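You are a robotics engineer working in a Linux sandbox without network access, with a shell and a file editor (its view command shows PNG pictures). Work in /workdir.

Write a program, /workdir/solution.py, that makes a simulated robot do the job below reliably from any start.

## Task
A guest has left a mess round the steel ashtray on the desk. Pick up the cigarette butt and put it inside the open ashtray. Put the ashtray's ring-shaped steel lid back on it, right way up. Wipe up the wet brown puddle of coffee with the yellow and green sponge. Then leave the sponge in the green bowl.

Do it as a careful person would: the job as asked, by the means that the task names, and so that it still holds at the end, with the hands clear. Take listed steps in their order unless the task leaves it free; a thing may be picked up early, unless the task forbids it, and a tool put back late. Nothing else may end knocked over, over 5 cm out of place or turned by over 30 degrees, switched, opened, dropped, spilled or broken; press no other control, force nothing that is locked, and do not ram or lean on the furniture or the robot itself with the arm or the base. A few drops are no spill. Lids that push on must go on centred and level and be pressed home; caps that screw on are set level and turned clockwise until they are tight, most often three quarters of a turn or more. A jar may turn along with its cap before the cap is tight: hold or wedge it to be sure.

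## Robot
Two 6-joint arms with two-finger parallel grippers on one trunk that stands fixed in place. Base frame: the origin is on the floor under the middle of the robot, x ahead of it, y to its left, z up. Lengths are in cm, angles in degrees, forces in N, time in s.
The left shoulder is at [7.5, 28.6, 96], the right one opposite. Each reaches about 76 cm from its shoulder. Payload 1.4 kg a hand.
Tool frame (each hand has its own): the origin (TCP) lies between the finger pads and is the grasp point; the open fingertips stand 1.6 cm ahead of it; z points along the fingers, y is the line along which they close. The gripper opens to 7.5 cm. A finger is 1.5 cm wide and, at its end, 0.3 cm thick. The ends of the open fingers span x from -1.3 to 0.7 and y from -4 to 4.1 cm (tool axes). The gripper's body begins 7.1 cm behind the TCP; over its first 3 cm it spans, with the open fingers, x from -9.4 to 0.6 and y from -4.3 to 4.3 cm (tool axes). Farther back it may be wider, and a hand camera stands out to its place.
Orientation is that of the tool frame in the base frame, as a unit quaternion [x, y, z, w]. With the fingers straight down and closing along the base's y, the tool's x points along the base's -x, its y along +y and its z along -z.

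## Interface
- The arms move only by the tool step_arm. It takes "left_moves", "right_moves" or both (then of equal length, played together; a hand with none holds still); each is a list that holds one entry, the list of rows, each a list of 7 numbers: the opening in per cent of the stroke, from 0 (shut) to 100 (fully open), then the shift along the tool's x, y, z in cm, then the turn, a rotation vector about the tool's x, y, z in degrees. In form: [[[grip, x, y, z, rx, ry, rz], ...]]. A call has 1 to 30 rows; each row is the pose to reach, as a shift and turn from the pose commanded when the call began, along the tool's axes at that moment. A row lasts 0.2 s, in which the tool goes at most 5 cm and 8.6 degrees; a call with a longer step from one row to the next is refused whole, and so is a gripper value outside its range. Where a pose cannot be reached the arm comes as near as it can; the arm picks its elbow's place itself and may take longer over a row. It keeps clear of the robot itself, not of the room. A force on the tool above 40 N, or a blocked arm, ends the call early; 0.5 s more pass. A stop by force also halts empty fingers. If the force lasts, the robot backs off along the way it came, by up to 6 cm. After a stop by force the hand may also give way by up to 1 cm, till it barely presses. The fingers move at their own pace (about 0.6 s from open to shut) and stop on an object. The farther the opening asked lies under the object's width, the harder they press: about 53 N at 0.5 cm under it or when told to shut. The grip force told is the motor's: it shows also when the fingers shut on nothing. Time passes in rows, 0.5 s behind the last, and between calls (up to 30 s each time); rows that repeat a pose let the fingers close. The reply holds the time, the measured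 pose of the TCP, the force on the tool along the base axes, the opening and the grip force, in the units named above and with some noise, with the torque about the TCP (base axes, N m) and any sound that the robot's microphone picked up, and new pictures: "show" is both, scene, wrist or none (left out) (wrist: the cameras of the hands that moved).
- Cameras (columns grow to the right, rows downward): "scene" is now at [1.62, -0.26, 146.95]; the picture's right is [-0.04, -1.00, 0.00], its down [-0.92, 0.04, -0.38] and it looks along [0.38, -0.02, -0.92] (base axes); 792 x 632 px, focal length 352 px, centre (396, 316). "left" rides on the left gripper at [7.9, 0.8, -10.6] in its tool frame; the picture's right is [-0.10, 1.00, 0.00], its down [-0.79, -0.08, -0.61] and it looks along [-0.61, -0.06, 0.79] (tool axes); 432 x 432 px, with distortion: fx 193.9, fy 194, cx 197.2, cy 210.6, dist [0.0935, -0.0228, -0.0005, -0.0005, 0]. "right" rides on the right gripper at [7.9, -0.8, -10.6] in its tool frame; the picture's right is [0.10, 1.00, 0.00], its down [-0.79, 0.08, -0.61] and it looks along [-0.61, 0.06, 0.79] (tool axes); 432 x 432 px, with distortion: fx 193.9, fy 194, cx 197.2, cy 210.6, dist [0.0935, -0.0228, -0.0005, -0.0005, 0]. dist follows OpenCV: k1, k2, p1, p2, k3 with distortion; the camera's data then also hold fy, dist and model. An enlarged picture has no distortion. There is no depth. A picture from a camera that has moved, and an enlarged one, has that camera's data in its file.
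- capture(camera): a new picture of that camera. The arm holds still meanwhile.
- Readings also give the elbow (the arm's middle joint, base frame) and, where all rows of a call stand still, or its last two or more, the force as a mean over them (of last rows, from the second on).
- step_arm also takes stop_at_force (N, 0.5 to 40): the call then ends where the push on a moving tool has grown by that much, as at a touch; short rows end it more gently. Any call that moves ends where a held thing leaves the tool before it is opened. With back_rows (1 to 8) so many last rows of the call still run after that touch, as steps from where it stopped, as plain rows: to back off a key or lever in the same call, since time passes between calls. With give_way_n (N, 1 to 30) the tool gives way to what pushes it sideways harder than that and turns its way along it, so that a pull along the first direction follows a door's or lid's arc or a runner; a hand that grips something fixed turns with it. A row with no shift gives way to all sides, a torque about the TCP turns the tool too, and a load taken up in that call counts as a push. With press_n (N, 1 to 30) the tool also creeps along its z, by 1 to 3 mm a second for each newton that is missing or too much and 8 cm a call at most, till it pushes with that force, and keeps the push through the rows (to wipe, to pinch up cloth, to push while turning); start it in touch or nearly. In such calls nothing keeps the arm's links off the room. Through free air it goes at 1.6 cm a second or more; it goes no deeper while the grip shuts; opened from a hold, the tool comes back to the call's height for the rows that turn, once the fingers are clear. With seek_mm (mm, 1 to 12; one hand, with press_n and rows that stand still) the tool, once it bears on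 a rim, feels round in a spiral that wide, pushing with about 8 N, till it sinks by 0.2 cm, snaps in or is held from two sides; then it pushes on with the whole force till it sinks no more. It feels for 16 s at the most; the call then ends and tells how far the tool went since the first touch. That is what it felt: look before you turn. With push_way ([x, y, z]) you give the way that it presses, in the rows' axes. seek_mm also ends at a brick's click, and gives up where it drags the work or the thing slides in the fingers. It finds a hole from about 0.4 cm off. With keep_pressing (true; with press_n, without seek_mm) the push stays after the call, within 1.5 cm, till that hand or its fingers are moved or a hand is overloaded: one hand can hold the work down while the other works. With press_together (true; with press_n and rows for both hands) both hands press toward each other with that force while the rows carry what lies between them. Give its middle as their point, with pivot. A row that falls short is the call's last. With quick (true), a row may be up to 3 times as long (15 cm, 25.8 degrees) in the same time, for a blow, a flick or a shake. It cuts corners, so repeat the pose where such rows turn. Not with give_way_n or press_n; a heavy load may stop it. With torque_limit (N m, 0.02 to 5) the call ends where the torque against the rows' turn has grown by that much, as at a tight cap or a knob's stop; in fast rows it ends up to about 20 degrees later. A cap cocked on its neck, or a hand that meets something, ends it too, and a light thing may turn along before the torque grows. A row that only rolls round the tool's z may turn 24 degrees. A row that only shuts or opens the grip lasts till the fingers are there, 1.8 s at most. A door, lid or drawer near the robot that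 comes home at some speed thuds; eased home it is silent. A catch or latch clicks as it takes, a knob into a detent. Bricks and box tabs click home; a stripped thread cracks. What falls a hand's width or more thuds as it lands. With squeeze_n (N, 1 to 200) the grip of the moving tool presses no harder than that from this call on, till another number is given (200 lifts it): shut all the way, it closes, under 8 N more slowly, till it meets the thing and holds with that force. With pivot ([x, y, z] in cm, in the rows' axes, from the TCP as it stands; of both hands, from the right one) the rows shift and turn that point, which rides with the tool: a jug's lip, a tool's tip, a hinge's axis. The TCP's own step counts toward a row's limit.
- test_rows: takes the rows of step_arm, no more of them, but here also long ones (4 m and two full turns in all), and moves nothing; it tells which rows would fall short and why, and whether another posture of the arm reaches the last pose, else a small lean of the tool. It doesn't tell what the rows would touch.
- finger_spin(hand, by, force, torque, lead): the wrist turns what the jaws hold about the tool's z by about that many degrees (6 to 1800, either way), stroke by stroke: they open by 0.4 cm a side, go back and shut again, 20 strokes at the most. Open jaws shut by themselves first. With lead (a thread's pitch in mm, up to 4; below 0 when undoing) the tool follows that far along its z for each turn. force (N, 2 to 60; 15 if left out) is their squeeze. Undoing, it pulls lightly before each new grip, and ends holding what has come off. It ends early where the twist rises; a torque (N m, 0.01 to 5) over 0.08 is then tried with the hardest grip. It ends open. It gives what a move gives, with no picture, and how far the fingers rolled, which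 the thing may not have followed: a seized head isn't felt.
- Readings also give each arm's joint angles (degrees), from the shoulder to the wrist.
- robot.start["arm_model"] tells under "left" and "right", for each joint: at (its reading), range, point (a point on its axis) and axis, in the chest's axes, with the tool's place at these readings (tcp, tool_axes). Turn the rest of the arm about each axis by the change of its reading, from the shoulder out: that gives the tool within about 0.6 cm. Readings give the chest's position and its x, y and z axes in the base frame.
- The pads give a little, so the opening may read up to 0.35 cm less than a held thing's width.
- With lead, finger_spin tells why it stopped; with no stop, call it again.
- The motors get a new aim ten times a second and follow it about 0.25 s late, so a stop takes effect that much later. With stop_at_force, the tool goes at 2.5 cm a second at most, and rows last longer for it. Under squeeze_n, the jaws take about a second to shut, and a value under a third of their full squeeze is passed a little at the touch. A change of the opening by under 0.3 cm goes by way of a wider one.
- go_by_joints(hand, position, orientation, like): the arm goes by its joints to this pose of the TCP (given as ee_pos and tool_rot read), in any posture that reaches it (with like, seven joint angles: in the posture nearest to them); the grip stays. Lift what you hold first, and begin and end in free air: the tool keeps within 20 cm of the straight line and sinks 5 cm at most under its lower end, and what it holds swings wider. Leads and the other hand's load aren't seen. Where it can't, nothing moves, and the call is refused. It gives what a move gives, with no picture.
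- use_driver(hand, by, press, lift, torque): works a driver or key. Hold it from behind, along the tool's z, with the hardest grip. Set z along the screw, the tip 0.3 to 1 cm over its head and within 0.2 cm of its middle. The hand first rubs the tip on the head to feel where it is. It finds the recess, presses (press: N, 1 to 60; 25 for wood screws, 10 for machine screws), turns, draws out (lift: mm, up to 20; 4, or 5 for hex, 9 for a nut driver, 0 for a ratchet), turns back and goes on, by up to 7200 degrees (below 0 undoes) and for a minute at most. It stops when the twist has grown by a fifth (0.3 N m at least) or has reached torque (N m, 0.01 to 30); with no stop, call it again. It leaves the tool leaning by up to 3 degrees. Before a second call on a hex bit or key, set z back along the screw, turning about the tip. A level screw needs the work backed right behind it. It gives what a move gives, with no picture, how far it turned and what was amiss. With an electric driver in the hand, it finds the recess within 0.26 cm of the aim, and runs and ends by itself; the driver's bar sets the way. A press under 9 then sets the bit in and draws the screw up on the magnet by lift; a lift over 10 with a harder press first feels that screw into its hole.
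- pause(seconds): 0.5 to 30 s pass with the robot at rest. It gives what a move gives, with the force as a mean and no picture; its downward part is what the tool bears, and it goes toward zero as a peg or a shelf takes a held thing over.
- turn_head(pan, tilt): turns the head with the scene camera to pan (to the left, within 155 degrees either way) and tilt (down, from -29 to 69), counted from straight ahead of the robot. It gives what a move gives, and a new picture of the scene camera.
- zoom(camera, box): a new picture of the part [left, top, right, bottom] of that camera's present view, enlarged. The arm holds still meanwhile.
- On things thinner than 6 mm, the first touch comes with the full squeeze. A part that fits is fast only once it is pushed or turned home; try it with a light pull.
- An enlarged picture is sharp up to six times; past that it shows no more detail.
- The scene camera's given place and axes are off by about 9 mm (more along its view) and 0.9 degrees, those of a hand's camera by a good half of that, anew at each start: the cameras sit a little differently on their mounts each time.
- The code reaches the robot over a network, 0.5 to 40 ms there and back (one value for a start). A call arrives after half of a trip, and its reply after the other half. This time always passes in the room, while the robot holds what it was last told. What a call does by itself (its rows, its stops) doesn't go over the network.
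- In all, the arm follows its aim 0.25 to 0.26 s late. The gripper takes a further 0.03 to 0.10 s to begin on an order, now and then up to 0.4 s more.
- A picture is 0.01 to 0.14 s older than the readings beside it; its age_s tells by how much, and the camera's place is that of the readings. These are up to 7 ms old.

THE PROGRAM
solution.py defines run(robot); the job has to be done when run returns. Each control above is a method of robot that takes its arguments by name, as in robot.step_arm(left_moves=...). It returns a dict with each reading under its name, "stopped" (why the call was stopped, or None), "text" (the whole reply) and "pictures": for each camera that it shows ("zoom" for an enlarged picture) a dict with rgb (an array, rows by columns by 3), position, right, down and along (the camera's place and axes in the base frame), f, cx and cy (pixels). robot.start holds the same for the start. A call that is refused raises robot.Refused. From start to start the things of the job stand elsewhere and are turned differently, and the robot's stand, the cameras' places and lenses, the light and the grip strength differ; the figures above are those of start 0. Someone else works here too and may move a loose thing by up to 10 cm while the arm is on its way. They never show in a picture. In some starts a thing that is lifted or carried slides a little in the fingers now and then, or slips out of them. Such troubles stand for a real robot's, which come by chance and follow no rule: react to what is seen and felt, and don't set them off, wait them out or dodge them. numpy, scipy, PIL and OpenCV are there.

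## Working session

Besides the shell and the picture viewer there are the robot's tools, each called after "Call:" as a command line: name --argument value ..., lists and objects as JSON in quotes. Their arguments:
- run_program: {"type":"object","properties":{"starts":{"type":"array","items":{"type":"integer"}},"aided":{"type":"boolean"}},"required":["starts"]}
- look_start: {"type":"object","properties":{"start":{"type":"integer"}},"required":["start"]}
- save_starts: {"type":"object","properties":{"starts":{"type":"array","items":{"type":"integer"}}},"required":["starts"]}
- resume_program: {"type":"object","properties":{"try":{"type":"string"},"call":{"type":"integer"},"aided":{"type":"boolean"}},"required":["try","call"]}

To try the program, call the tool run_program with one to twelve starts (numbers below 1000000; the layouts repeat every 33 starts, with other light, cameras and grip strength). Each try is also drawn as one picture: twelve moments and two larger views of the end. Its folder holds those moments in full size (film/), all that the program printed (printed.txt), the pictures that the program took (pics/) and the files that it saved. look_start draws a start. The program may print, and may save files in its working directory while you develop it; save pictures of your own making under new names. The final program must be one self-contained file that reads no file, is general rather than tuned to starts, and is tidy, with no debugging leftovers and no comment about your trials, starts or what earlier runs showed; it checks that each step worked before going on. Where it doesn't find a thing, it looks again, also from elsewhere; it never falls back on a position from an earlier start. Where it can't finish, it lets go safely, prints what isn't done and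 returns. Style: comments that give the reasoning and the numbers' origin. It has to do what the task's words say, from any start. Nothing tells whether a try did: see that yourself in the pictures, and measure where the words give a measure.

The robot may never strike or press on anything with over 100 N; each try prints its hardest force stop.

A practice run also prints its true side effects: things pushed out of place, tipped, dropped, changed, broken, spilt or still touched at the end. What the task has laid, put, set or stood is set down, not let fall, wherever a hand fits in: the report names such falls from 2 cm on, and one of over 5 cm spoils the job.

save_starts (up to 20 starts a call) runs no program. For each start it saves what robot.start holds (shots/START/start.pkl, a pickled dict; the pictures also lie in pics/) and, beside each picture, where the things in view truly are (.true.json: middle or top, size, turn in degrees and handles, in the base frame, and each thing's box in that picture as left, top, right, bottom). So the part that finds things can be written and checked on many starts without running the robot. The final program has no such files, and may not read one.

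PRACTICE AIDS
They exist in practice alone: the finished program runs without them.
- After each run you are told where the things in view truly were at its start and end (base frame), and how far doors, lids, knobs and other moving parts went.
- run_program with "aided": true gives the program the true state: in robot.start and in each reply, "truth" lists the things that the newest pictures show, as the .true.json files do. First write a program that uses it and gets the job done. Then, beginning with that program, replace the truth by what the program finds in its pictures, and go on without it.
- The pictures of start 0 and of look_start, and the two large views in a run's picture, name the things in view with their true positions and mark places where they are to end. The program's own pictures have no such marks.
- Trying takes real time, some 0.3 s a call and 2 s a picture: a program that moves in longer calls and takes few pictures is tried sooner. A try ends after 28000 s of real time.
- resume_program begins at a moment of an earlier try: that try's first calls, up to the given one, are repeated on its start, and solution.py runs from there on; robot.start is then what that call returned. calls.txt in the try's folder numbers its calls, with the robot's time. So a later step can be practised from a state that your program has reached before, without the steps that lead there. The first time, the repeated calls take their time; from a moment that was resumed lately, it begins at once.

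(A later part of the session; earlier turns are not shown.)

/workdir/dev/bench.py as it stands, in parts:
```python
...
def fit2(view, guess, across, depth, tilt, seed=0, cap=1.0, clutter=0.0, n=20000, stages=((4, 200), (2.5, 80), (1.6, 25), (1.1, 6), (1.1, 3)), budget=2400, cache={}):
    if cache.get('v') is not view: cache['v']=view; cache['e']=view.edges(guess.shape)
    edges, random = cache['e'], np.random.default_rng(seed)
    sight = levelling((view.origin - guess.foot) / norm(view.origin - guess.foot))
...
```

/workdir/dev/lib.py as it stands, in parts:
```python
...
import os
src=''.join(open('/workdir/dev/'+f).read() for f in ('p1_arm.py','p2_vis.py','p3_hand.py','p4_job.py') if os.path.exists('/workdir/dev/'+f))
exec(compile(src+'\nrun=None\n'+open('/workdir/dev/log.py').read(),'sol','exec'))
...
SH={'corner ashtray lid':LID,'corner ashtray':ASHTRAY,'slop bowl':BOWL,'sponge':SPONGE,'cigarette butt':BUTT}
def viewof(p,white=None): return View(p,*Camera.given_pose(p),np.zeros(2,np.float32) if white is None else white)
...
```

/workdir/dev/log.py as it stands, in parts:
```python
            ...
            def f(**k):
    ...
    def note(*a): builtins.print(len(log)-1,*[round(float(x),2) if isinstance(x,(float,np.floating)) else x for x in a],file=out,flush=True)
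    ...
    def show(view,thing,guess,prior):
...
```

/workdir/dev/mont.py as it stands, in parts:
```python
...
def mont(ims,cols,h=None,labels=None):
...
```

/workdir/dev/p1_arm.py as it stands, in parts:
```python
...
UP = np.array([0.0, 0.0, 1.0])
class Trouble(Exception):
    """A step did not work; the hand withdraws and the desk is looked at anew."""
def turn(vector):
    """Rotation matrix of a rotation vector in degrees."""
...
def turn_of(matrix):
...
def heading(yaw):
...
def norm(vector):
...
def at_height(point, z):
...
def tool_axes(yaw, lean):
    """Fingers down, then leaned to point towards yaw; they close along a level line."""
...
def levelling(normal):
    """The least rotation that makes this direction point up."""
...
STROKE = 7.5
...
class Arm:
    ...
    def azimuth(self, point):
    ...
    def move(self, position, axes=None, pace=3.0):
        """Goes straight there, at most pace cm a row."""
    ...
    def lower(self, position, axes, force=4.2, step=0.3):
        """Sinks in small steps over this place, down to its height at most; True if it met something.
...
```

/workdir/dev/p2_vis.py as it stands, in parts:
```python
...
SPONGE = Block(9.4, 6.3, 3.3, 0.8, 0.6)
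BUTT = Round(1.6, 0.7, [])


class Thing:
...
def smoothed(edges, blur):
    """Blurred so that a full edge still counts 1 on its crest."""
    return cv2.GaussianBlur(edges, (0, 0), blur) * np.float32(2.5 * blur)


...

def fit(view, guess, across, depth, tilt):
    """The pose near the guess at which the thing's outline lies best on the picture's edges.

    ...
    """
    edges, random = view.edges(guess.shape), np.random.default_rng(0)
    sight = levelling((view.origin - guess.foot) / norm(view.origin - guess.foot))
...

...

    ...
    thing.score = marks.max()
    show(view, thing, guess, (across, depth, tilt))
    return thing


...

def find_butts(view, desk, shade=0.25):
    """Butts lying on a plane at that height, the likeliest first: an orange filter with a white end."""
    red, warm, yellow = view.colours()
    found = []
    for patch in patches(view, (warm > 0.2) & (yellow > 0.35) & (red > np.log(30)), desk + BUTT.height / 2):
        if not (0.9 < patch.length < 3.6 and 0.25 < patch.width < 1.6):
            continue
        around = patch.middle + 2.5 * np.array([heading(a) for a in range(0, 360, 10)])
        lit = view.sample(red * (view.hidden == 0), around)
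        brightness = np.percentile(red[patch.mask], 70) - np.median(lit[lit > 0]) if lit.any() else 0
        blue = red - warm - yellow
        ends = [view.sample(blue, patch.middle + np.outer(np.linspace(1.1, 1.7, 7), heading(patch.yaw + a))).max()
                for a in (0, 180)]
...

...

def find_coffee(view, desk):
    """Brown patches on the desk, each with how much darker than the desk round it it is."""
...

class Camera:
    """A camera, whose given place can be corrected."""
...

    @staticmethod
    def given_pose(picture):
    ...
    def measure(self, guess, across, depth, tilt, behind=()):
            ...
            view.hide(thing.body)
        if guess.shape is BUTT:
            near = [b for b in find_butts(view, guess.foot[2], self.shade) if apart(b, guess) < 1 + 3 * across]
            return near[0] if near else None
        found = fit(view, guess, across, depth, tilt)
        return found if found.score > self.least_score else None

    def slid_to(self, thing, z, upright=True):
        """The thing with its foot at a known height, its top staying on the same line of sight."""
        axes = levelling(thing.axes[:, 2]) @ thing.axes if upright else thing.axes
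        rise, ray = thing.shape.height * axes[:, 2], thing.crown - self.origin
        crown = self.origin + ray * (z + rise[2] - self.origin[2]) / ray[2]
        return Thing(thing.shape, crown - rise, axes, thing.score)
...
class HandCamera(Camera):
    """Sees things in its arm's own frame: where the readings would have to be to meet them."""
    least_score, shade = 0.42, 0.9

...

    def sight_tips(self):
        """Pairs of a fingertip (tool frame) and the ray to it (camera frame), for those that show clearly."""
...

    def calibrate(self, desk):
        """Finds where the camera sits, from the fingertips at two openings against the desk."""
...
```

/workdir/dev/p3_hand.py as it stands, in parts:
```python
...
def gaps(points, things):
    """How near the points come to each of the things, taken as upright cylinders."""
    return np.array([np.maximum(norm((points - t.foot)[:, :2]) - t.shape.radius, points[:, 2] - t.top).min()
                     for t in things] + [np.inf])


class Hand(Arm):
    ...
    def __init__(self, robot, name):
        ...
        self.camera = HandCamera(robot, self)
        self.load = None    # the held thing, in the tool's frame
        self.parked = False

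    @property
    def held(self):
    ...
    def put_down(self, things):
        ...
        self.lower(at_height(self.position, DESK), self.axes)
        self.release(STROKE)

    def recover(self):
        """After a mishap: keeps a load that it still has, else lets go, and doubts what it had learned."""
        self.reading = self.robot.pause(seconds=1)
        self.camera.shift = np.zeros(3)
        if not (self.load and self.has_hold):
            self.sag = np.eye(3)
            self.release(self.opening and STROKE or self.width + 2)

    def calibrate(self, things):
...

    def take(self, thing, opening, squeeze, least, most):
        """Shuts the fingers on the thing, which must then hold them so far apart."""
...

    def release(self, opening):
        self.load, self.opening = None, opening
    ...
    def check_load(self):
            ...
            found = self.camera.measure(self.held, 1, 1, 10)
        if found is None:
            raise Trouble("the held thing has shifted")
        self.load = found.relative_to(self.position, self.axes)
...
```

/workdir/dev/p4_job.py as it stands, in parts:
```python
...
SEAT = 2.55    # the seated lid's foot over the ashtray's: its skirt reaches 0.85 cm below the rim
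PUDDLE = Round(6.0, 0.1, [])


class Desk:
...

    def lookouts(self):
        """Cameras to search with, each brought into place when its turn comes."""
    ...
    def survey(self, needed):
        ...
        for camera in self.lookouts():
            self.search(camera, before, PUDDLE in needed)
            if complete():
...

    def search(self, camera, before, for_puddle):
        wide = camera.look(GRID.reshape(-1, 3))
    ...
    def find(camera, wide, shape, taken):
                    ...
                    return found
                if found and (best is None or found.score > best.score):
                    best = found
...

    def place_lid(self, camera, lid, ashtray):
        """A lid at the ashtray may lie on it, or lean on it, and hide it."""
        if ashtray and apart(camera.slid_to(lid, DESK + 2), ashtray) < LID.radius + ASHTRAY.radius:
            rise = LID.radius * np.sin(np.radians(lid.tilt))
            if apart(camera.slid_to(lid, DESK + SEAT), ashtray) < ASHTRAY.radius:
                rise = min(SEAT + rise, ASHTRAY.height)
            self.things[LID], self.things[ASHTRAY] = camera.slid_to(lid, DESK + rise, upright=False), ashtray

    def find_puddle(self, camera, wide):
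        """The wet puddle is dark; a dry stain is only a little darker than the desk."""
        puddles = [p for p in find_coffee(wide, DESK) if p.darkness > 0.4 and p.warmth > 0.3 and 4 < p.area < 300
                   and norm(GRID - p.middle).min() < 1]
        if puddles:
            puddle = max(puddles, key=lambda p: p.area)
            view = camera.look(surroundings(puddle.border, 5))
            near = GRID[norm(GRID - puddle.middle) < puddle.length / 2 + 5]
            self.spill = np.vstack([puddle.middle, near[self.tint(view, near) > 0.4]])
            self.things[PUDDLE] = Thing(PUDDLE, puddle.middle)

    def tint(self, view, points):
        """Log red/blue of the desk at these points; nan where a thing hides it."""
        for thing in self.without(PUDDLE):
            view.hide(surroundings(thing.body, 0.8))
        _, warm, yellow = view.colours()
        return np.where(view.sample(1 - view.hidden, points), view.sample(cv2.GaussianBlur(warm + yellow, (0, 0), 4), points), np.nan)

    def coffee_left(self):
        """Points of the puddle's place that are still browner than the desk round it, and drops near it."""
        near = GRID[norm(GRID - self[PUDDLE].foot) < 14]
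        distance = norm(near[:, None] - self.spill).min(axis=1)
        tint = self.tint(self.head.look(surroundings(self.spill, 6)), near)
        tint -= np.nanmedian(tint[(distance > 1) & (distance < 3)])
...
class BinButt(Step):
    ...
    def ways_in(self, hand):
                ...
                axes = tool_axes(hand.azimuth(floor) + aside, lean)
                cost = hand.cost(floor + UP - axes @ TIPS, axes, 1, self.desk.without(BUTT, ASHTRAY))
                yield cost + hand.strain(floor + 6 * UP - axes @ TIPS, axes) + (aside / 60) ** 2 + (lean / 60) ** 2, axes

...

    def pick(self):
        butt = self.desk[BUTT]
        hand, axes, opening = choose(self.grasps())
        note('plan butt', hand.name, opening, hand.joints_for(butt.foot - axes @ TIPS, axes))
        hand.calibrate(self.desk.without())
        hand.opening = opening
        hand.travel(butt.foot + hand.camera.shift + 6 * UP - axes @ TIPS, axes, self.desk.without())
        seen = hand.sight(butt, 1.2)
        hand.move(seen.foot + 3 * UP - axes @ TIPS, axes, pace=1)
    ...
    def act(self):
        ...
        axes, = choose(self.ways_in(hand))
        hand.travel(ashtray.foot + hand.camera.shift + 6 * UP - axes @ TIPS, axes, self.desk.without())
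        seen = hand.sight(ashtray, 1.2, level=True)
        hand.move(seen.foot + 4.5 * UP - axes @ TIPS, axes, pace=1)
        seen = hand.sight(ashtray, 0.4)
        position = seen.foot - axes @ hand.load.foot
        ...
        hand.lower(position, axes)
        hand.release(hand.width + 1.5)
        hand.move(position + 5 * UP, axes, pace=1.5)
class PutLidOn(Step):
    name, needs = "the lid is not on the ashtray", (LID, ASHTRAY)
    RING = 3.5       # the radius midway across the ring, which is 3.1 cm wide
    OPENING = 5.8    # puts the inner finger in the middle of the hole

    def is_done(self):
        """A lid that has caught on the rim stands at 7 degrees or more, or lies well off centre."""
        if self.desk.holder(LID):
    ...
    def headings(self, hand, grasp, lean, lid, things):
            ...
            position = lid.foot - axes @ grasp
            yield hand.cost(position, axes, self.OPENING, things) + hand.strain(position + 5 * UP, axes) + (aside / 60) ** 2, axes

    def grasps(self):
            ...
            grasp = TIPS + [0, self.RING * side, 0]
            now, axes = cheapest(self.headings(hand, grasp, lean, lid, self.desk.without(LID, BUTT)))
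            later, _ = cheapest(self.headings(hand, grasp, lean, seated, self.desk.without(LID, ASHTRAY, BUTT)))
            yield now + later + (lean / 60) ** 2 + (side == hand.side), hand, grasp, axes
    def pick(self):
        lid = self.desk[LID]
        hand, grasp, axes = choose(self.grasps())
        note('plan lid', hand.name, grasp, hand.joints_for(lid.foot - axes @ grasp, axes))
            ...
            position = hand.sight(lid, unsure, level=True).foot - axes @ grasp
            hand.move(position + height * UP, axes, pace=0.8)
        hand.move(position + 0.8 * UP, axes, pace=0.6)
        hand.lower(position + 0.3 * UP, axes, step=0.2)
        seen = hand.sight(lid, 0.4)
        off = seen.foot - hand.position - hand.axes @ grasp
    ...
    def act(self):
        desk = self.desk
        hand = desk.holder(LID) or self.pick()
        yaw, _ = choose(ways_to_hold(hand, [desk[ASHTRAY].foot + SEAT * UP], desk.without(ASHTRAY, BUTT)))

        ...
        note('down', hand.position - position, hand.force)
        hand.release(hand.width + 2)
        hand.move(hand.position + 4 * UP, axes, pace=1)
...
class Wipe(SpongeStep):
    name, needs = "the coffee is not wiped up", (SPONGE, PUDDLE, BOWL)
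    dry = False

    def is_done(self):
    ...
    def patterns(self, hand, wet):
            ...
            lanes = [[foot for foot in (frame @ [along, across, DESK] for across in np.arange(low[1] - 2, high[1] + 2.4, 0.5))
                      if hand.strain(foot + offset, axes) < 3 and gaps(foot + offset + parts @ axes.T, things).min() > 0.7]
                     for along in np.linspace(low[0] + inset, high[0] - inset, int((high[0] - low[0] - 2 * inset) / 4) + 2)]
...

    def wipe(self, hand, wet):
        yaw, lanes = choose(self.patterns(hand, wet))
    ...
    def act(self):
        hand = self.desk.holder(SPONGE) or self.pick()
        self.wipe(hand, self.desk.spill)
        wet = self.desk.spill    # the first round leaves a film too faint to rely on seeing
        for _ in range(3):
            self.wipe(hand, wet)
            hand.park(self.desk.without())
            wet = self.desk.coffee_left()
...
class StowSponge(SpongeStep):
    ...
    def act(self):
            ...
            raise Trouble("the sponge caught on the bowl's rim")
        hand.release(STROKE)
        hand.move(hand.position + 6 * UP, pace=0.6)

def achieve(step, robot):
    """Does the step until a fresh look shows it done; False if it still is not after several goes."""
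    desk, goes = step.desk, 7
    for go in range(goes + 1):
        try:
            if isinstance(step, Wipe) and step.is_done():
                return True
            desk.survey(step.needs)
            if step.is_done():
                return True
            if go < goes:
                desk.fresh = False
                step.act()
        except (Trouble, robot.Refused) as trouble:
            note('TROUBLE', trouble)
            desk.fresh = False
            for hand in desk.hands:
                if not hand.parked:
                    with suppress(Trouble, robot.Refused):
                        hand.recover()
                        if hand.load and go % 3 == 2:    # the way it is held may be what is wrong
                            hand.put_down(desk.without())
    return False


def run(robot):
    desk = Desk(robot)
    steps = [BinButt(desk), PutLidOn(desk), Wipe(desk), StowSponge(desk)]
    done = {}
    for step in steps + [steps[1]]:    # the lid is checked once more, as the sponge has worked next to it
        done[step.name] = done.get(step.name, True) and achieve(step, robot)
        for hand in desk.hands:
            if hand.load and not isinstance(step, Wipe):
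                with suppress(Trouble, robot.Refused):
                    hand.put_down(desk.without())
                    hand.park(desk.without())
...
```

```bash
cd /workdir/dev; cat > t3.py <<'E'
from lib import *
import re
ims=[];lab=[]
for run in sorted(os.listdir('../runs')):
    if run[:3] not in('011','012'): continue
    L=load(run); N=open('../runs/%s/notes.txt'%run).read()
    calls=[int(x) for x in re.findall(r'^(\d+) butt off',N,re.M)][:1]+([33] if run=='012_start11' else [])
    for c in calls: ims.append(bgr(L[c][2]['pictures']['zoom'],.8)); lab.append(run[4:]+' %d'%c)
cv2.imwrite('a.png',mont(ims,7,230,lab))
E
python3 t3.py; grep -h ' sight ' ../runs/01[12]*/notes.txt | python3 -c "
import sys,re,numpy as np
A=[];S=[]
for l in sys.stdin:
    v=[np.array(x.split(),float) for x in re.findall(r'\[(.*?)\]',l)]
    A.append(np.linalg.norm(v[2])); S.append(v[1])
print(np.unique(np.round(A,1))[-20:]); S=np.array(S); print(np.percentile(S,[0,2,10,50,90,98,100],axis=0)); print(np.sort(np.linalg.norm(S[:,:2],axis=1))[-20:].round(1))"
```

```text
[ 3.7  3.8  3.9  4.   4.1  4.2  4.3  4.4  4.5  4.6  4.7  4.9  5.1  5.2
  5.3  5.6  6.5  6.7  7.  12.4]
[[-3.17  -2.27  -1.46 ]
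 [-2.614 -1.652 -1.036]
 [-2.13  -1.27  -0.42 ]
 [ 0.05   0.13   0.03 ]
 [ 1.03   1.27   1.12 ]
 [ 1.22   2.858  1.668]
 [ 2.85   4.13   1.96 ]]
[2.3 2.3 2.4 2.4 2.4 2.4 2.5 2.7 2.8 2.9 2.9 3.  3.  3.  3.1 3.2 3.3 3.3
 3.5 5. ]
```

View /workdir/dev/a.png

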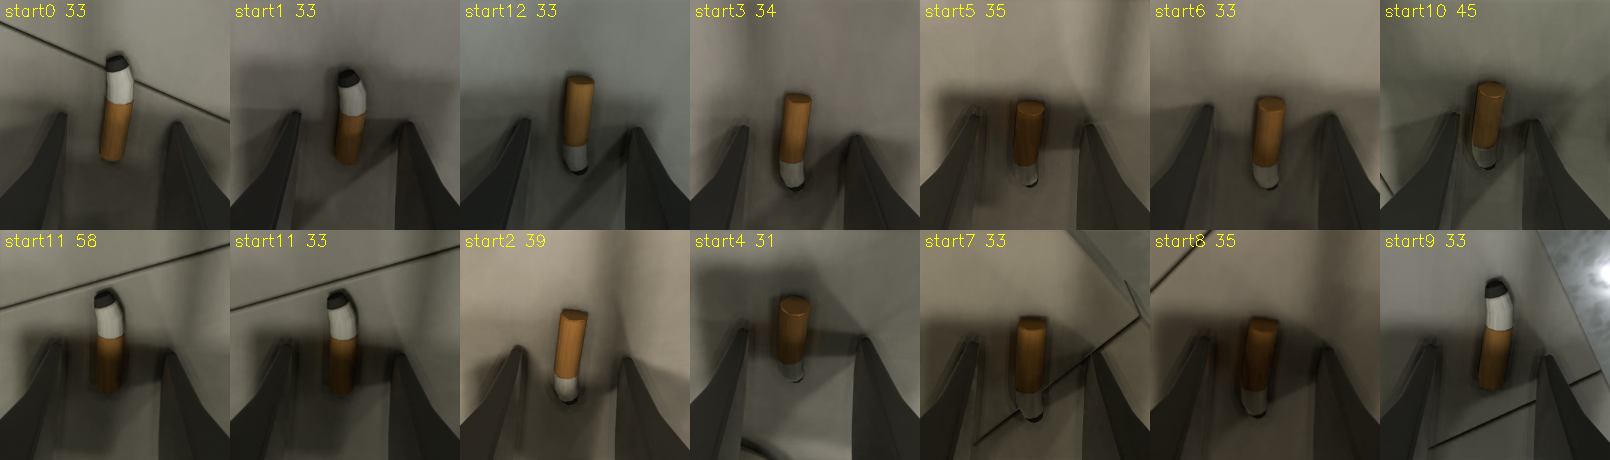

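```bash
cd /workdir/dev; cat > t3.py <<'E'
from lib import *
import re
ims=[];lab=[]
for run in sorted(os.listdir('../runs')):
    if run[:3] not in('011','012'): continue
    L=load(run); N=open('../runs/%s/notes.txt'%run).read()
    white=[f for f in pickle.load(open('../runs/%s/fits.pkl'%run,'rb')) if cv2.imdecode(f['hidden'],0).shape[1]==432][0]['white']
    calls=[int(x) for x in re.findall(r'^(\d+) butt off',N,re.M)][:1]+([33] if run=='012_start11' else [])
    for c in calls:
        p=L[c][2]['pictures']['zoom']; v=viewof(p,white); red,warm,yellow=v.colours()
        im=bgr(p,.7)
        m=(warm > 0.2) & (yellow > 0.35) & (red > np.log(30))
        cv2.drawContours(im,cv2.findContours(m.astype('uint8'),1,1)[0],-1,(0,0,255),1)
        t=cv2.GaussianBlur(warm+yellow,(0,0),1.5); top=np.percentile(t[m],80); m2=m&(t>0.78*top)
        cv2.drawContours(im,cv2.findContours(m2.astype('uint8'),1,1)[0],-1,(0,255,0),1)
        ims.append(im[60:400,100:340]); lab.append(run[9:]+' %d %.2f'%(c,top))
        print(run,[l[:90] for l in N.splitlines() if l.startswith('%d    butt?'%c)])
cv2.imwrite('a.png',mont(ims,7,340,lab))
E
python3 t3.py
```

```text
011_start0 ['33    butt? [ 47.57 -26.84  75.4 ] 2.22 0.78 0.13 [5.13 3.56] 0.38 0.65']
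011_start1 ['33    butt? [ 36.28 -20.11  75.38] 2.06 0.74 -0.13 [3.63 4.72] 0.37 0.69']
011_start12 ['33    butt? [ 38.96 -37.92  75.3 ] 2.38 0.76 -0.17 [3.95 4.42] 0.39 0.7']
011_start3 ['34    butt? [ 48.79 -21.1   75.4 ] 2.37 0.78 -0.02 [4.49 4.23] 0.38 0.69']
011_start5 ['35    butt? [ 49.7  -19.14  75.26] 2.51 0.81 -0.6 [3.81 4.49] 0.37 0.75']
011_start6 ['33    butt? [ 41.71 -30.75  75.3 ] 2.47 0.79 -0.12 [4.48 4.09] 0.38 0.65']
012_start10 ['45    butt? [ 53.05 -20.52  75.33] 2.6 0.8 -0.18 [4.27 3.76] 0.36 0.66']
012_start11 ['58    butt? [ 41.14 -17.56  75.33] 1.68 0.81 -0.01 [3.36 5.01] 0.38 0.71']
012_start11 []
012_start2 ['39    butt? [ 46.87 -13.66  75.23] 2.45 0.77 0.0 [4.87 4.79] 0.38 0.65']
012_start4 ['31    butt? [49.88 -5.24 75.75] 2.86 0.79 -0.25 [3.59 3.67] 0.37 0.68']
012_start7 ['33    butt? [ 36.33 -20.72  75.29] 2.36 0.79 -0.25 [3.61 4.67] 0.38 0.74']
012_start8 ['35    butt? [ 46.01 -26.97  75.2 ] 1.32 0.79 -0.3 [2.41 4.66] 0.39 0.75']
012_start9 ['33    butt? [ 41.08 -26.96  75.35] 2.17 0.77 -0.17 [3.91 4.94] 0.37 0.7']
```

View /workdir/dev/a.png

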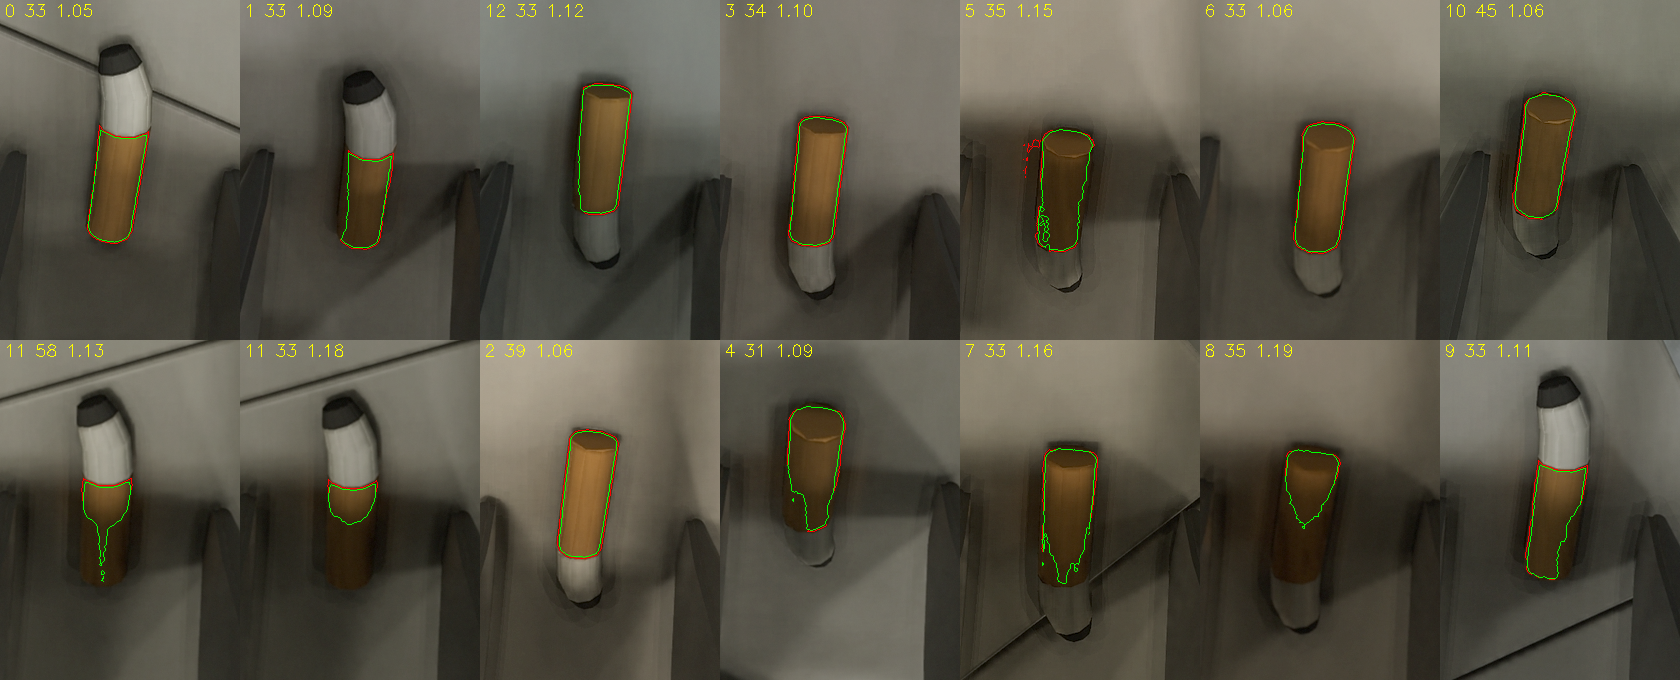

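```bash
cd /workdir/dev; sed -i 's/(red > np.log(30))/(red > np.log(12))/; s/m2=m&(t>0.78\*top)/m2=m\&(warm>0.25)\&(yellow>0.45)/; /print(run/d' t3.py; python3 t3.py
```

```text
(no output)
```

View /workdir/dev/a.png

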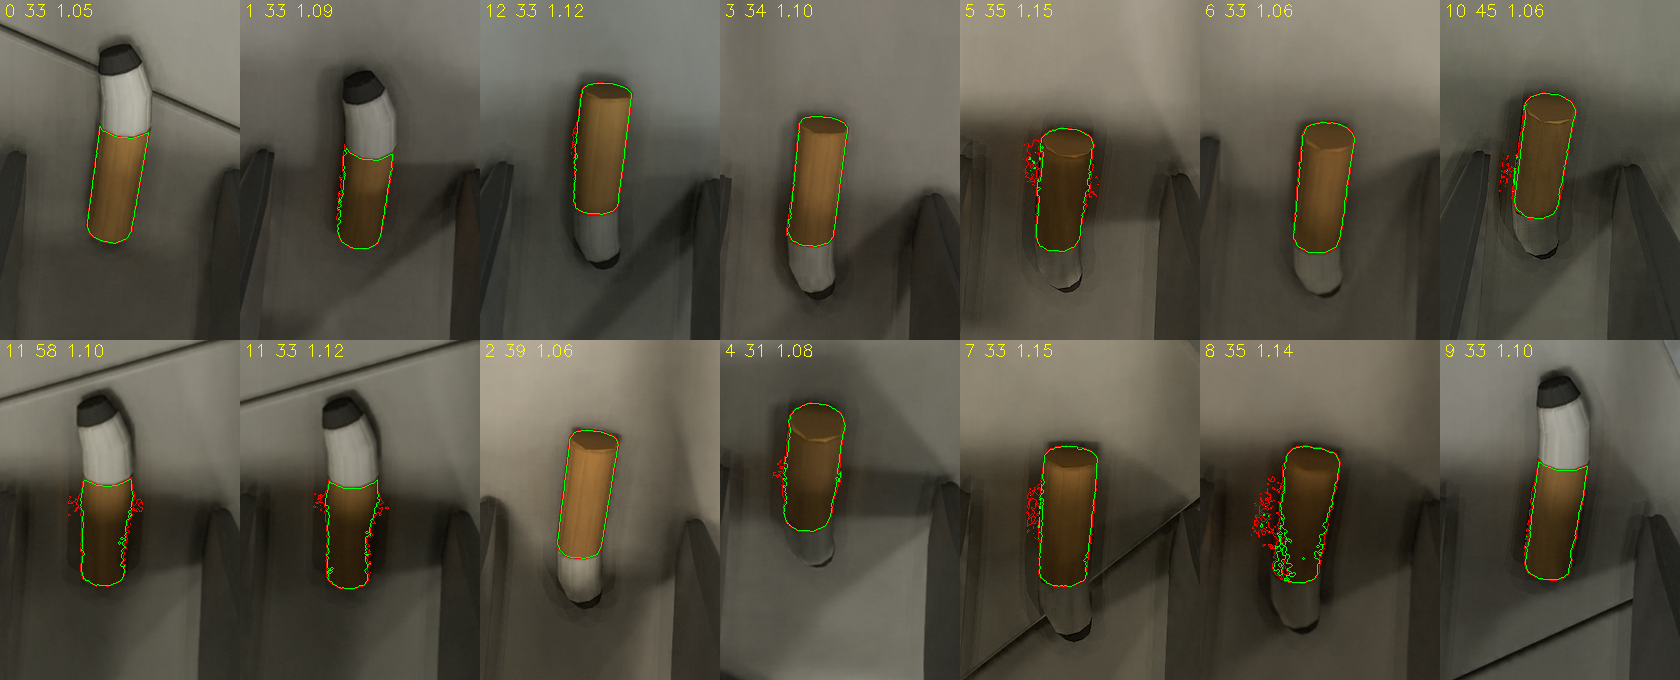

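```bash
cd /workdir/dev; cat > t4.py <<'E'
from lib import *
import collections
S=collections.defaultdict(list)
for run in sorted(os.listdir('../runs')):
    if run[:3] not in sys.argv[1:]: continue
    F=pickle.load(open('../runs/%s/fits.pkl'%run,'rb')); row=[]
    for n,f in enumerate(F):
        t=f['truth']; r=Thing(SH[f['name']],*f['result']); head=cv2.imdecode(f['hidden'],0).shape[1]!=432
        if not t: continue
        ok=norm((r.foot-t['centre'])[:2])<6
        S[f['name'],head,ok].append(r.score)
        if head and ok and 'lid' in f['name'] and f['prior'][1]==2 and n>3: row.append('%.1f/%.1f(%.1f)'%(r.foot[2]-75,t['centre'][2]-75.75,r.tilt))
    print(run,' '.join(row[:8]))
for k in sorted(S): print(k,len(S[k]),np.percentile(S[k],[0,5,25,50,75,95,100]).round(2))
E
python3 t4.py 011 012; grep -B3 'slipped\|left the tool' ../runs/011_start{0,1,3}/notes.txt | cut -c1-170 | grep -v stroke | head -30
```

```text
011_start0 -0.2/-0.0(1.0) -0.2/-0.0(1.1) -0.2/-0.0(1.1) 1.7/2.5(1.2) 1.6/2.5(1.0) 1.5/2.5(0.8) 1.6/2.5(1.2)
011_start1 -0.3/-0.0(0.7) -0.4/-0.0(0.7) 1.3/2.5(1.0) 1.5/2.5(1.1) 1.3/2.5(1.3) 1.4/2.5(1.2)
011_start12 -0.4/-0.0(0.2) -0.4/-0.0(0.4) 1.8/2.5(0.9) 1.9/2.5(0.7) 1.7/2.5(0.9) 1.8/2.5(1.0)
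011_start3 -0.4/-0.0(0.5) -0.4/-0.0(0.5) -0.5/-0.0(0.6) 1.6/2.5(0.5) 1.5/2.5(0.5) 1.5/2.5(0.5) 1.5/2.5(0.5) 1.4/2.5(0.6)
011_start5 -0.4/-0.0(0.8) -0.4/-0.0(0.7) -0.5/-0.0(0.3) 1.8/2.5(0.3) 1.8/2.5(0.3) 1.6/2.5(0.5) 1.7/2.5(0.6)
011_start6 0.0/-0.0(1.1) 0.1/-0.0(1.2) 1.7/2.5(0.9) 1.3/2.5(1.3) 1.3/2.5(1.2) 1.8/2.5(0.9)
012_start10 -0.3/-0.0(0.2) -0.3/-0.0(0.3) 2.0/2.5(0.9) 1.7/2.5(0.8) 1.6/2.5(1.1) 1.6/2.5(1.0)
012_start11 -0.1/-0.0(0.4) -0.1/-0.0(0.3) -0.2/-0.0(0.3) 2.3/2.5(0.6) 2.2/2.5(0.5) 2.2/2.5(0.2) 2.1/2.5(0.4) 2.2/2.5(0.3)
012_start2 0.1/-0.0(1.1) 0.1/-0.0(1.1) 1.8/2.5(1.1) 1.8/2.5(0.9) 1.9/2.5(1.1) 1.8/2.5(1.0)
012_start4 -0.5/-0.0(0.5) -0.4/-0.0(0.4) -1.1/2.2(11.8) 1.4/2.2(26.0) 0.8/2.0(22.9) 1.4/2.0(24.4) 0.9/2.0(23.3) 1.5/2.0(25.0)
012_start7 0.0/-0.0(0.4) -0.0/-0.0(0.4) -0.0/-0.0(0.4) 1.9/2.5(0.4) 2.0/2.5(0.4) 2.0/2.5(0.2) 2.0/2.5(0.3)
012_start8 -0.5/-0.0(0.8) -0.5/-0.0(0.7) 1.6/2.5(1.0) 1.5/2.5(0.9) 1.5/2.5(0.8) 1.5/2.5(1.0)
012_start9 -0.3/-0.0(0.2) -0.2/-0.0(0.2) -0.2/-0.0(0.1) -0.2/-0.0(0.3) -0.3/-0.0(0.3) -0.2/-0.0(0.1) 1.7/2.5(0.4) 1.8/2.5(0.4)
('corner ashtray', False, np.True_) 44 [0.31 0.53 0.62 0.68 0.72 0.76 0.84]
('corner ashtray', True, np.False_) 104 [0.13 0.17 0.23 0.29 0.32 0.37 0.44]
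('corner ashtray', True, np.True_) 61 [0.41 0.65 0.75 0.77 0.8  0.83 0.84]
('corner ashtray lid', False, np.False_) 1 [0.04 0.04 0.04 0.04 0.04 0.04 0.04]
('corner ashtray lid', False, np.True_) 105 [0.42 0.51 0.59 0.62 0.67 0.73 0.78]
('corner ashtray lid', True, np.False_) 17 [0.17 0.18 0.18 0.25 0.27 0.27 0.27]
('corner ashtray lid', True, np.True_) 169 [0.01 0.49 0.64 0.72 0.79 0.85 0.88]
('slop bowl', False, np.True_) 32 [0.35 0.38 0.65 0.71 0.73 0.77 0.8 ]
('slop bowl', True, np.False_) 4 [0.19 0.2  0.25 0.29 0.33 0.4  0.42]
('slop bowl', True, np.True_) 111 [0.48 0.84 0.87 0.89 0.91 0.94 0.95]
('sponge', False, np.True_) 43 [0.62 0.72 0.87 0.89 0.9  0.91 0.94]
('sponge', True, np.True_) 105 [0.46 0.58 0.89 0.93 0.97 1.   1.02]
../runs/011_start0/notes.txt-66 sight [37.99 -4.55 75.21] shift [0.68 0.13 0.21] sag [-1.6   1.72  0.02]
../runs/011_start0/notes.txt-66 lid off [ 0.06  0.1  -0.17]
../runs/011_start0/notes.txt-67 take 3.35 [39.93 -7.58 77.01] [-2.88 -1.7   3.42]
../runs/011_start0/notes.txt:68 STOP stopped in row 6 (right hand): the held thing left the tool; the commanded pose is now the 0.0 0.1 [-0.35 -0.05 -2.69]
../runs/011_start0/notes.txt:68 TROUBLE stopped in row 6 (right hand): the held thing left the tool; the commanded pose is now the measured one
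--
../runs/011_start3/notes.txt-69 sight [ 41.38 -12.02  76.45] shift [0.17 1.18 1.45] sag [-1.65  5.08  0.01]
../runs/011_start3/notes.txt-69 lid off [-0.11 -0.08 -0.25]
../runs/011_start3/notes.txt-70 take 3.33 [ 42.3  -15.37  78.27] [0.11 0.42 2.11]
../runs/011_start3/notes.txt:71 STOP stopped in row 6 (right hand): the held thing left the tool; the commanded pose is now the 0.44 0.0 [ 0.59  0.49 -3.31]
../runs/011_start3/notes.txt:71 TROUBLE stopped in row 6 (right hand): the held thing left the tool; the commanded pose is now the measured one
```

```bash
cd /workdir/dev; mkdir -p old1; cp p?_*.py old1/; cat > ed.py <<'E'
def sub(f,*pairs):
    s=open('/workdir/dev/'+f).read()
    for a,b in zip(pairs[::2],pairs[1::2]):
        assert s.count(a)==1,(f,s.count(a),a)
        s=s.replace(a,b)
    open('/workdir/dev/'+f,'w').write(s)
def between(f,a,b,new):
    s=open('/workdir/dev/'+f).read(); assert s.count(a)==1,(f,s.count(a),a)
    i=s.index(a); j=s.index(b,i) if b else len(s)
    open('/workdir/dev/'+f,'w').write(s[:i]+new+s[j:])
E
cat > t5.py <<'E'
from ed import *
sub('p2_vis.py',
'''BUTT = Round(1.6, 0.7, [])
''','''BUTT = Round(1.6, 0.7, [])
PUDDLE = Round(6.0, 0.0, [])
''',
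'''    """Blurred so that a full edge still counts 1 on its crest."""
    return cv2.GaussianBlur(edges, (0, 0), blur) * np.float32(2.5 * blur)
''','''    """Blurred so that a full edge still counts 1 on its crest, and a bundle of reflections no more."""
    field = cv2.GaussianBlur(edges, (0, 0), blur) * np.float32(2.5 * blur)
    return field / np.maximum(norm(field), 1)[..., None]
''',
'def fit(view, guess, across, depth, tilt):','def fit(view, guess, across, depth, tilt, seed):',
'np.random.default_rng(0)','np.random.default_rng(seed)',
'''    show(view, thing, guess, (across, depth, tilt))
''','',
'least_score, shade = 0.42, 0.9','least_score, shade = 0.38, 1.2')
between('p2_vis.py','def find_butts','        if not (0.9 <','''def find_butts(view, desk, shade=0.25):
    """Butts lying on a plane at that height, the likeliest first: an orange filter with a white end.

    shade is the log of how much darker than the desk a shadow may make them.
    """
    red, warm, yellow = view.colours()
    z, found = desk + BUTT.height / 2, []
    orange = patches(view, (warm > 0.2) & (yellow > 0.35) & (red > np.log(40) - shade), z)
    for puddle in [patch for patch in orange if patch.area > 6]:    # in the coffee, it stands out by being brighter
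        orange += patches(view, ndimage.binary_erosion(puddle.mask) & (red > np.median(red[puddle.mask]) + 0.35), z)
    for patch in orange:
''')
between('p2_vis.py','def find_coffee','class Camera','''def find_puddles(view, desk):
    """Wet coffee, the largest patch first. It is dark, while a dry stain is only a little darker than the desk."""
    red, warm, yellow = view.colours()
    found = []
    for patch in patches(view, (warm > 0.13) & (yellow > 0.15), desk):
        around = ndimage.binary_dilation(patch.mask, iterations=8) & ~patch.mask
        darkness = np.median(red[around]) - np.median(red[patch.mask])
        if 4 < patch.area < 300:
            note('   puddle?', patch.middle, patch.area, darkness, np.median(warm[patch.mask]))
        if 4 < patch.area < 300 and darkness > 0.3 and np.median(warm[patch.mask]) > 0.3:
            found.append(patch)
    return sorted(found, key=lambda patch: -patch.area)


''')
between('p2_vis.py','        if guess.shape is BUTT:','    def slid_to','''        if guess.shape is BUTT:
            found = find_butts(view, guess.foot[2], self.shade)
        elif guess.shape is PUDDLE:
            found = [Thing(PUDDLE, patch.middle) for patch in find_puddles(view, guess.foot[2])]
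        else:    # one search in fifty ends on a reflection, so there are two
            best = max((fit(view, guess, across, depth, tilt, seed) for seed in range(2)), key=lambda thing: thing.score)
            show(view, best, guess, (across, depth, tilt))
            return best if best.score > self.least_score else None
        return next((thing for thing in found if apart(thing, guess) < 1 + 3 * across), None)

''')
sub('p3_hand.py',
'''    """How near the points come to each of the things, taken as upright cylinders."""
    return np.array([np.maximum(norm((points - t.foot)[:, :2]) - t.shape.radius, points[:, 2] - t.top).min()
                     for t in things] + [np.inf])
''','''    """How near the points come to each of the things, taken as upright cylinders; the ashtray is hollow."""
    found = [np.inf]
    for thing in things:
        outside = norm((points - thing.foot)[:, :2]) - thing.shape.radius
        found.append(np.maximum(abs(outside) if thing.shape is ASHTRAY else outside, points[:, 2] - thing.top).min())
    return np.array(found)
''',
'''        self.load = None    # the held thing, in the tool's frame
''','''        self.load = None              # the held thing, in the tool's frame
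        self.gape = STROKE            # the opening with which the fingers went round it
        self.doubted = np.zeros(3)    # a shift of the camera's that has been seen only once
''',
'self.release(STROKE)','self.release()')
between('p3_hand.py','    def recover','    def calibrate','''    def recover(self):
        """After a mishap: keeps a load that it still has, else opens."""
        self.reading = self.robot.pause(seconds=1)
        if not (self.load and self.has_hold):
            self.sag = np.eye(3)
            self.release()

''')
between('p3_hand.py','    def sight','    def take','''    def approach(self, position, axes, opening, things):
        """Comes to a place over a thing, ready to look at it and to take it."""
        self.calibrate(things)
        self.opening = self.gape = opening
        self.travel(position + self.camera.shift, axes, things)

    def sight(self, thing, unsure, level=False):
        """Measures a thing at rest, and learns from it how far the arm's frame is off; with level, also its sag."""
        for unsure in (unsure, unsure + 0.8):
            found = self.camera.measure(thing.moved(self.camera.shift), unsure, unsure, 1.2 + 1.5 * unsure,
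                                        [self.held] if self.load else [])
            if found:
                break
        else:
            raise Trouble("a thing is no longer where it was seen")
        fix = levelling(thing.axes[:, 2]).T @ levelling(found.axes[:, 2]) if level else np.eye(3)
        found, swing = found.moved(self.position - fix @ self.position, fix), turn(self.azimuth(self.position) * UP)
        shift, sag = found.crown - thing.crown, swing.T @ fix @ swing @ self.sag
        note('sight', found.foot, 'shift', shift, 'sag', turn_of(sag))
        # The shift changes by up to 2 cm across the desk. More means that the thing has been moved,
        # unless it comes out the same after the head has looked anew.
        if min(norm(shift - self.camera.shift), 2 * norm(shift - self.doubted)) > 2.5 or norm(turn_of(sag)) > 10:
            self.doubted = shift
            raise Trouble("a thing seems to have been moved")
        self.camera.shift, self.sag = shift, sag
        return found

''')
between('p3_hand.py','    def release','        if found is None:\n            raise Trouble("the held thing has','''    def release(self):
        self.load, self.opening = None, self.gape
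        self.play([], rest=6)

    def check_load(self):
        """Measures how the held thing sits in the fingers now."""
        found = self.camera.measure(self.held, 0.5, 0.5, 4)
''')
sub('p4_job.py','PUDDLE = Round(6.0, 0.1, [])\n','LEVEL = 3.5    # degrees; a lid that has caught on the rim stands at 6 or more\n',
'self.search(camera, before, PUDDLE in needed)','self.search(camera, before.get(ASHTRAY), needed)')
between('p4_job.py','    def search','    @staticmethod','''    def search(self, camera, ashtray, needed):
        """Adds what this camera finds. The ashtray is as last seen, for the lid may hide it now."""
        wide = camera.look(GRID.reshape(-1, 3))
        wide.balance(GRID[40:110:4, 40:-40:4].reshape(-1, 3))
        found = {}
        # An ashtray's outline also fits the lid, so the lid is found first and its place then ruled out.
        for shape in (BOWL, LID, ASHTRAY, SPONGE) + (BUTT,) * (BUTT in needed):
            if shape not in self.things and not self.holder(shape):
                thing = self.find(camera, wide, shape, [t for s, t in {**self.things, **found}.items() if s in (BOWL, LID, ASHTRAY)])
                if thing:
                    found[shape] = thing
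        heights = [found[shape].foot[2] for shape in (LID, ASHTRAY, BOWL) if shape in found]
        if camera is self.head and not camera.advance and heights:
            # The things' known sizes tell how far off the desk is, and so where the camera sits along its view.
            camera.advance = (DESK - np.mean(heights[:2])) / wide.axes[2, 2]
            note('advance', camera.advance)
            return self.search(camera, ashtray, needed)
        for shape, thing in found.items():
            self.things[shape] = camera.slid_to(thing, DESK, upright=shape is not BOWL)    # it may stand on a cloth's edge
        if LID in found:
            self.place_lid(camera, found[LID], self.things.get(ASHTRAY) or ashtray)
        if BUTT in found and ASHTRAY in self.things:
            if apart(camera.slid_to(found[BUTT], DESK + ASHTRAY.height), self[ASHTRAY]) < ASHTRAY.radius + 0.3:
                self.things[BUTT] = Thing(BUTT, self[ASHTRAY].foot)    # it shows through the opening
        if PUDDLE in needed and PUDDLE not in self.things:
            self.find_puddle(camera, wide)

''')
sub('p4_job.py','if found and (best is None or found.score > best.score):','if found and found.score > (best.score if best else 0.5):    # other things score up to 0.45')
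between('p4_job.py','    def place_lid','    def coffee_left','''    def place_lid(self, camera, lid, ashtray):
        """A lid at the ashtray may sit on it, or lean on it, and hide it."""
        seated = camera.slid_to(lid, DESK + SEAT)
        if lid.tilt < LEVEL:
            if ASHTRAY not in self.things and ashtray and (apart(seated, ashtray) < 2 or lid.foot[2] > DESK + 0.8):
                self.things[LID], self.things[ASHTRAY] = seated, Thing(ASHTRAY, at_height(seated.foot, DESK))
        elif ashtray and apart(seated, ashtray) < LID.radius + ASHTRAY.radius + 1:
            rise = LID.radius * np.sin(np.radians(lid.tilt))
            if apart(seated, ashtray) < 3.5:    # its low edge does not reach the desk
                rise = min(SEAT + rise, ASHTRAY.height)
            self.things[LID], self.things[ASHTRAY] = camera.slid_to(lid, DESK + rise, upright=False), ashtray

    def find_puddle(self, camera, wide):
        puddle = next((patch for patch in find_puddles(wide, DESK) if norm(GRID - patch.middle).min() < 1), None)
        if puddle:
            view = camera.look(surroundings(puddle.border, 5))
            near = GRID[norm(GRID - puddle.middle) < puddle.length / 2 + 5]
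            self.spill = np.vstack([puddle.middle, near[self.tint(view, near) > 0.4]])
            self.things[PUDDLE] = Thing(PUDDLE, puddle.middle)

    def tint(self, view, points):
        """Log red/blue of the desk at these points; nan where a thing hides it."""
        for thing in self.without(PUDDLE):
            view.hide(surroundings(thing.body, 0.8))
        for hand in self.hands:
            if hand.load:
                view.hide(surroundings(hand.held.body - hand.camera.shift, 2.5))
        _, warm, yellow = view.colours()
        return np.where(view.sample(1 - view.hidden, points), view.sample(cv2.GaussianBlur(warm + yellow, (0, 0), 4), points), np.nan)

''')
sub('p4_job.py','self.desk.without(BUTT, ASHTRAY))\n                yield','self.desk.without(BUTT))\n                yield',
'''        hand.calibrate(self.desk.without())
        hand.opening = opening
        hand.travel(butt.foot + hand.camera.shift + 6 * UP - axes @ TIPS, axes, self.desk.without())
''','''        hand.approach(butt.foot + 6 * UP - axes @ TIPS, axes, opening, self.desk.without())
''',
'''        hand.travel(ashtray.foot + hand.camera.shift + 6 * UP - axes @ TIPS, axes, self.desk.without())
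        seen = hand.sight(ashtray, 1.2, level=True)
        hand.move(seen.foot + 4.5 * UP - axes @ TIPS, axes, pace=1)
''','''        # A look from beside it gives the rim's height, so that the butt can cross it low.
        beside = 6.5 * axes[:, 1] * np.sign((hand.position - ashtray.foot) @ axes[:, 1])
        hand.travel(ashtray.crown + hand.camera.shift + beside + 2 * UP - axes @ TIPS, axes, self.desk.without())
        position = hand.sight(ashtray, 1.2, level=True).crown + 1.3 * UP - axes @ TIPS
        hand.move(position + beside, axes, pace=1)
        hand.move(position, axes, pace=1.5)
''',
'hand.release(hand.width + 1.5)','hand.release()',
'''    RING = 3.5       # the radius midway across the ring, which is 3.1 cm wide
    OPENING = 5.8    # puts the inner finger in the middle of the hole
''','''    RING = 3.5    # the radius midway across the ring, which is 3.1 cm wide
''',
'''        hand, grasp, axes = choose(self.grasps())''','''        hand, grasp, axes, opening = choose(self.grasps())''',
'''        hand.calibrate(self.desk.without())
        hand.opening = self.OPENING
        hand.travel(lid.foot + hand.camera.shift + 6 * UP - axes @ grasp, axes, self.desk.without())
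''','''        hand.approach(lid.foot + 6 * UP - axes @ grasp, axes, opening, self.desk.without())
''',
'''            hand.move(position + height * UP, axes, pace=0.8)
        hand.move(position + 0.8 * UP, axes, pace=0.6)
        hand.lower(position + 0.3 * UP, axes, step=0.2)
''','''            hand.move(position + height * lid.axes[:, 2], axes, pace=0.8)
        hand.move(position + 0.8 * lid.axes[:, 2], axes, pace=0.6)
        hand.lower(position + 0.3 * lid.axes[:, 2], axes, step=0.2)
''',
'''        hand = desk.holder(LID) or self.pick()
''','''        if not desk.holder(LID) and desk[LID].tilt > LEVEL:
            self.pick()
            return    # it hid the ashtray, which the next survey will see
        hand = desk.holder(LID) or self.pick()
''',
'hand.release(hand.width + 2)','hand.release()',
'''        hand.calibrate(self.desk.without())
        hand.opening = STROKE
        hand.travel(sponge.foot + hand.camera.shift + 8 * UP - axes @ TIPS, axes, self.desk.without())
''','''        hand.approach(sponge.foot + 8 * UP - axes @ TIPS, axes, STROKE, self.desk.without())
''',
'things).min() > 0.7]','things).min() > 1]',
'''        hand = self.desk.holder(SPONGE) or self.pick()
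        self.wipe(hand, self.desk.spill)
''','''        hand = self.desk.holder(SPONGE) or self.pick()
        if not self.begun:
            self.take_aim(hand)
        self.begun = True
        self.wipe(hand, self.desk.spill)
''',
'    dry = False\n','    begun = dry = False\n',
'''    def wipe(self, hand, wet):''','''    def take_aim(self, hand):
        """Looks at the untouched puddle from beside it, where the sponge does not hide it."""
        puddle = self.desk[PUDDLE]
        aside = heading(hand.azimuth(puddle.foot) + 90)
        foot = puddle.foot + 9 * aside * np.sign((hand.position - puddle.foot) @ aside) + 5 * UP
        yaw, _ = choose(ways_to_hold(hand, [foot], []))
        hand.travel(*hand.carrying(foot + hand.camera.shift, yaw), self.desk.without())
        with suppress(Trouble):    # glare may hide it; the strokes have a margin for that
            hand.sight(puddle, 1.2)

    def wipe(self, hand, wet):''',
'hand.release(STROKE)','hand.release()')
between('p4_job.py','        """A lid that has caught on the rim','    def pick(self):\n        lid','''        if not self.desk.holder(LID):
            note('lid on?', self.desk[LID].foot - self.desk[ASHTRAY].foot, self.desk[LID].tilt)
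        return not self.desk.holder(LID) and apart(self.desk[LID], self.desk[ASHTRAY]) < 1 and self.desk[LID].tilt < LEVEL

    @staticmethod
    def headings(hand, grasp, lean, opening, lid, things):
        for aside in range(-90, 91, 15):
            axes = levelling(lid.axes[:, 2]).T @ tool_axes(hand.azimuth(lid.foot) - grasp[1] + aside, lean)
            position = lid.foot - axes @ grasp
            yield hand.cost(position, axes, opening, things) + hand.strain(position + 5 * UP, axes) + (aside / 60) ** 2, axes, opening

    def grasps(self):
        """Ways to pinch the ring, one finger in its hole, at a lean that also serves over the ashtray.

        Opened by 5.8 cm, that finger is in the middle of the hole; 4.4 cm get past a rim that lies under it.
        The lid had best stick out towards the robot's middle, where the head can see it, and at
        leans over 35 degrees the hand's camera sees it nearly edge on.
        """
        desk = self.desk
        for hand, side, lean in product(desk.hands, (-1, 1), range(20, 48, 3)):
            grasp = TIPS + [0, self.RING * side, 0]
            later, _, _ = cheapest(self.headings(hand, grasp, lean, 5.8, desk[ASHTRAY].moved(SEAT * UP), desk.without(LID, ASHTRAY, BUTT)))
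            dislike = (lean / 60) ** 2 + (max(0, lean - 35) / 12) ** 2 + (side == hand.side)
            for opening in (5.8, 4.4):
                now, axes, _ = cheapest(self.headings(hand, grasp, lean, opening, desk[LID], desk.without(LID, BUTT)))
                yield now + later + dislike - opening / 3, hand, grasp, axes, opening

''')
sub('p4_job.py','+ (aside / 60) ** 2, axes, opening','+ (aside / 60) ** 2, axes','later, _, _ =','later, _ =','now, axes, _ = cheapest','now, axes = cheapest')
between('p4_job.py','def achieve',None,'''def achieve(step, robot):
    """Does the step until a fresh look shows it done; False if it still is not after several goes."""
    desk, goes = step.desk, 10
    for go in range(goes + 1):
        try:
            desk.empty_hands(but=step.needs)
            desk.survey(step.needs)
            if step.is_done():
                return True
            if go < goes:
                desk.fresh = False
                step.act()
        except (Trouble, robot.Refused) as trouble:
            note('TROUBLE', trouble)
            desk.fresh = False
            with suppress(Trouble, robot.Refused):
                for hand in desk.hands:
                    if not hand.parked:
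                        hand.recover()
                if go % 4 == 3:    # the way a thing is held may be what is wrong
                    desk.empty_hands()
    return False


def run(robot):
    desk = Desk(robot)
    steps = [BinButt(desk), PutLidOn(desk), Wipe(desk), StowSponge(desk)]
    undone = []
    for step in steps + [steps[1]]:    # the lid is checked once more, as the sponge has worked next to it
        if step not in undone and not achieve(step, robot):
            undone.append(step)
            print("Not done:", step.name)
    with suppress(Trouble, robot.Refused):
        desk.empty_hands()
''')
sub('p4_job.py','''    def lookouts(self):''','''    def empty_hands(self, but=()):
        """Sets down on the desk what the hands hold."""
        for hand in self.hands:
            if hand.load and hand.load.shape not in but:
                self.fresh = False
                hand.put_down(self.without())
                hand.park(self.without())

    def lookouts(self):''')
E
python3 t5.py && cat > x_lid.py <<'E'


def run(robot):
    desk = Desk(robot)
    desk.head.advance = ADV
    desk.things[ASHTRAY] = Thing(ASHTRAY, ASH)
    for h in desk.hands: h.parked = True
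    print(achieve(PutLidOn(desk), robot))
E
grep 'advance' ../runs/012_start4/notes.txt; grep 'ashtray head' ../runs/012_start4/notes.txt | head -3; sed -n 98,104p ../runs/012_start4/calls.txt | cut -c1-150
```

```text
9 advance -0.06
7   fit 2 ashtray head [61.59 -0.01 75.44] n [0.28 0.16] d [-0.41 -0.06  0.44] s 0.76 true [59.8, -0.3, 76.7] 0
13   fit 6 ashtray head [61.54  0.   75.52] n [0.18 0.01] d [-0.46 -0.05  0.52] s 0.78 true [59.8, -0.3, 76.7] 0
58   fit 12 ashtray head [61.65 -0.01 75.41] n [-0.43  0.32] d [-0.35 -0.06  0.41] s 0.77 true [59.8, -0.3, 76.7] 0
98 116.5 s step_arm
99 118.0 s step_arm
100 122.2 s step_arm
101 123.2 s turn_head
102 123.2 s zoom
103 123.7 s zoom
104 124.6 s zoom
```

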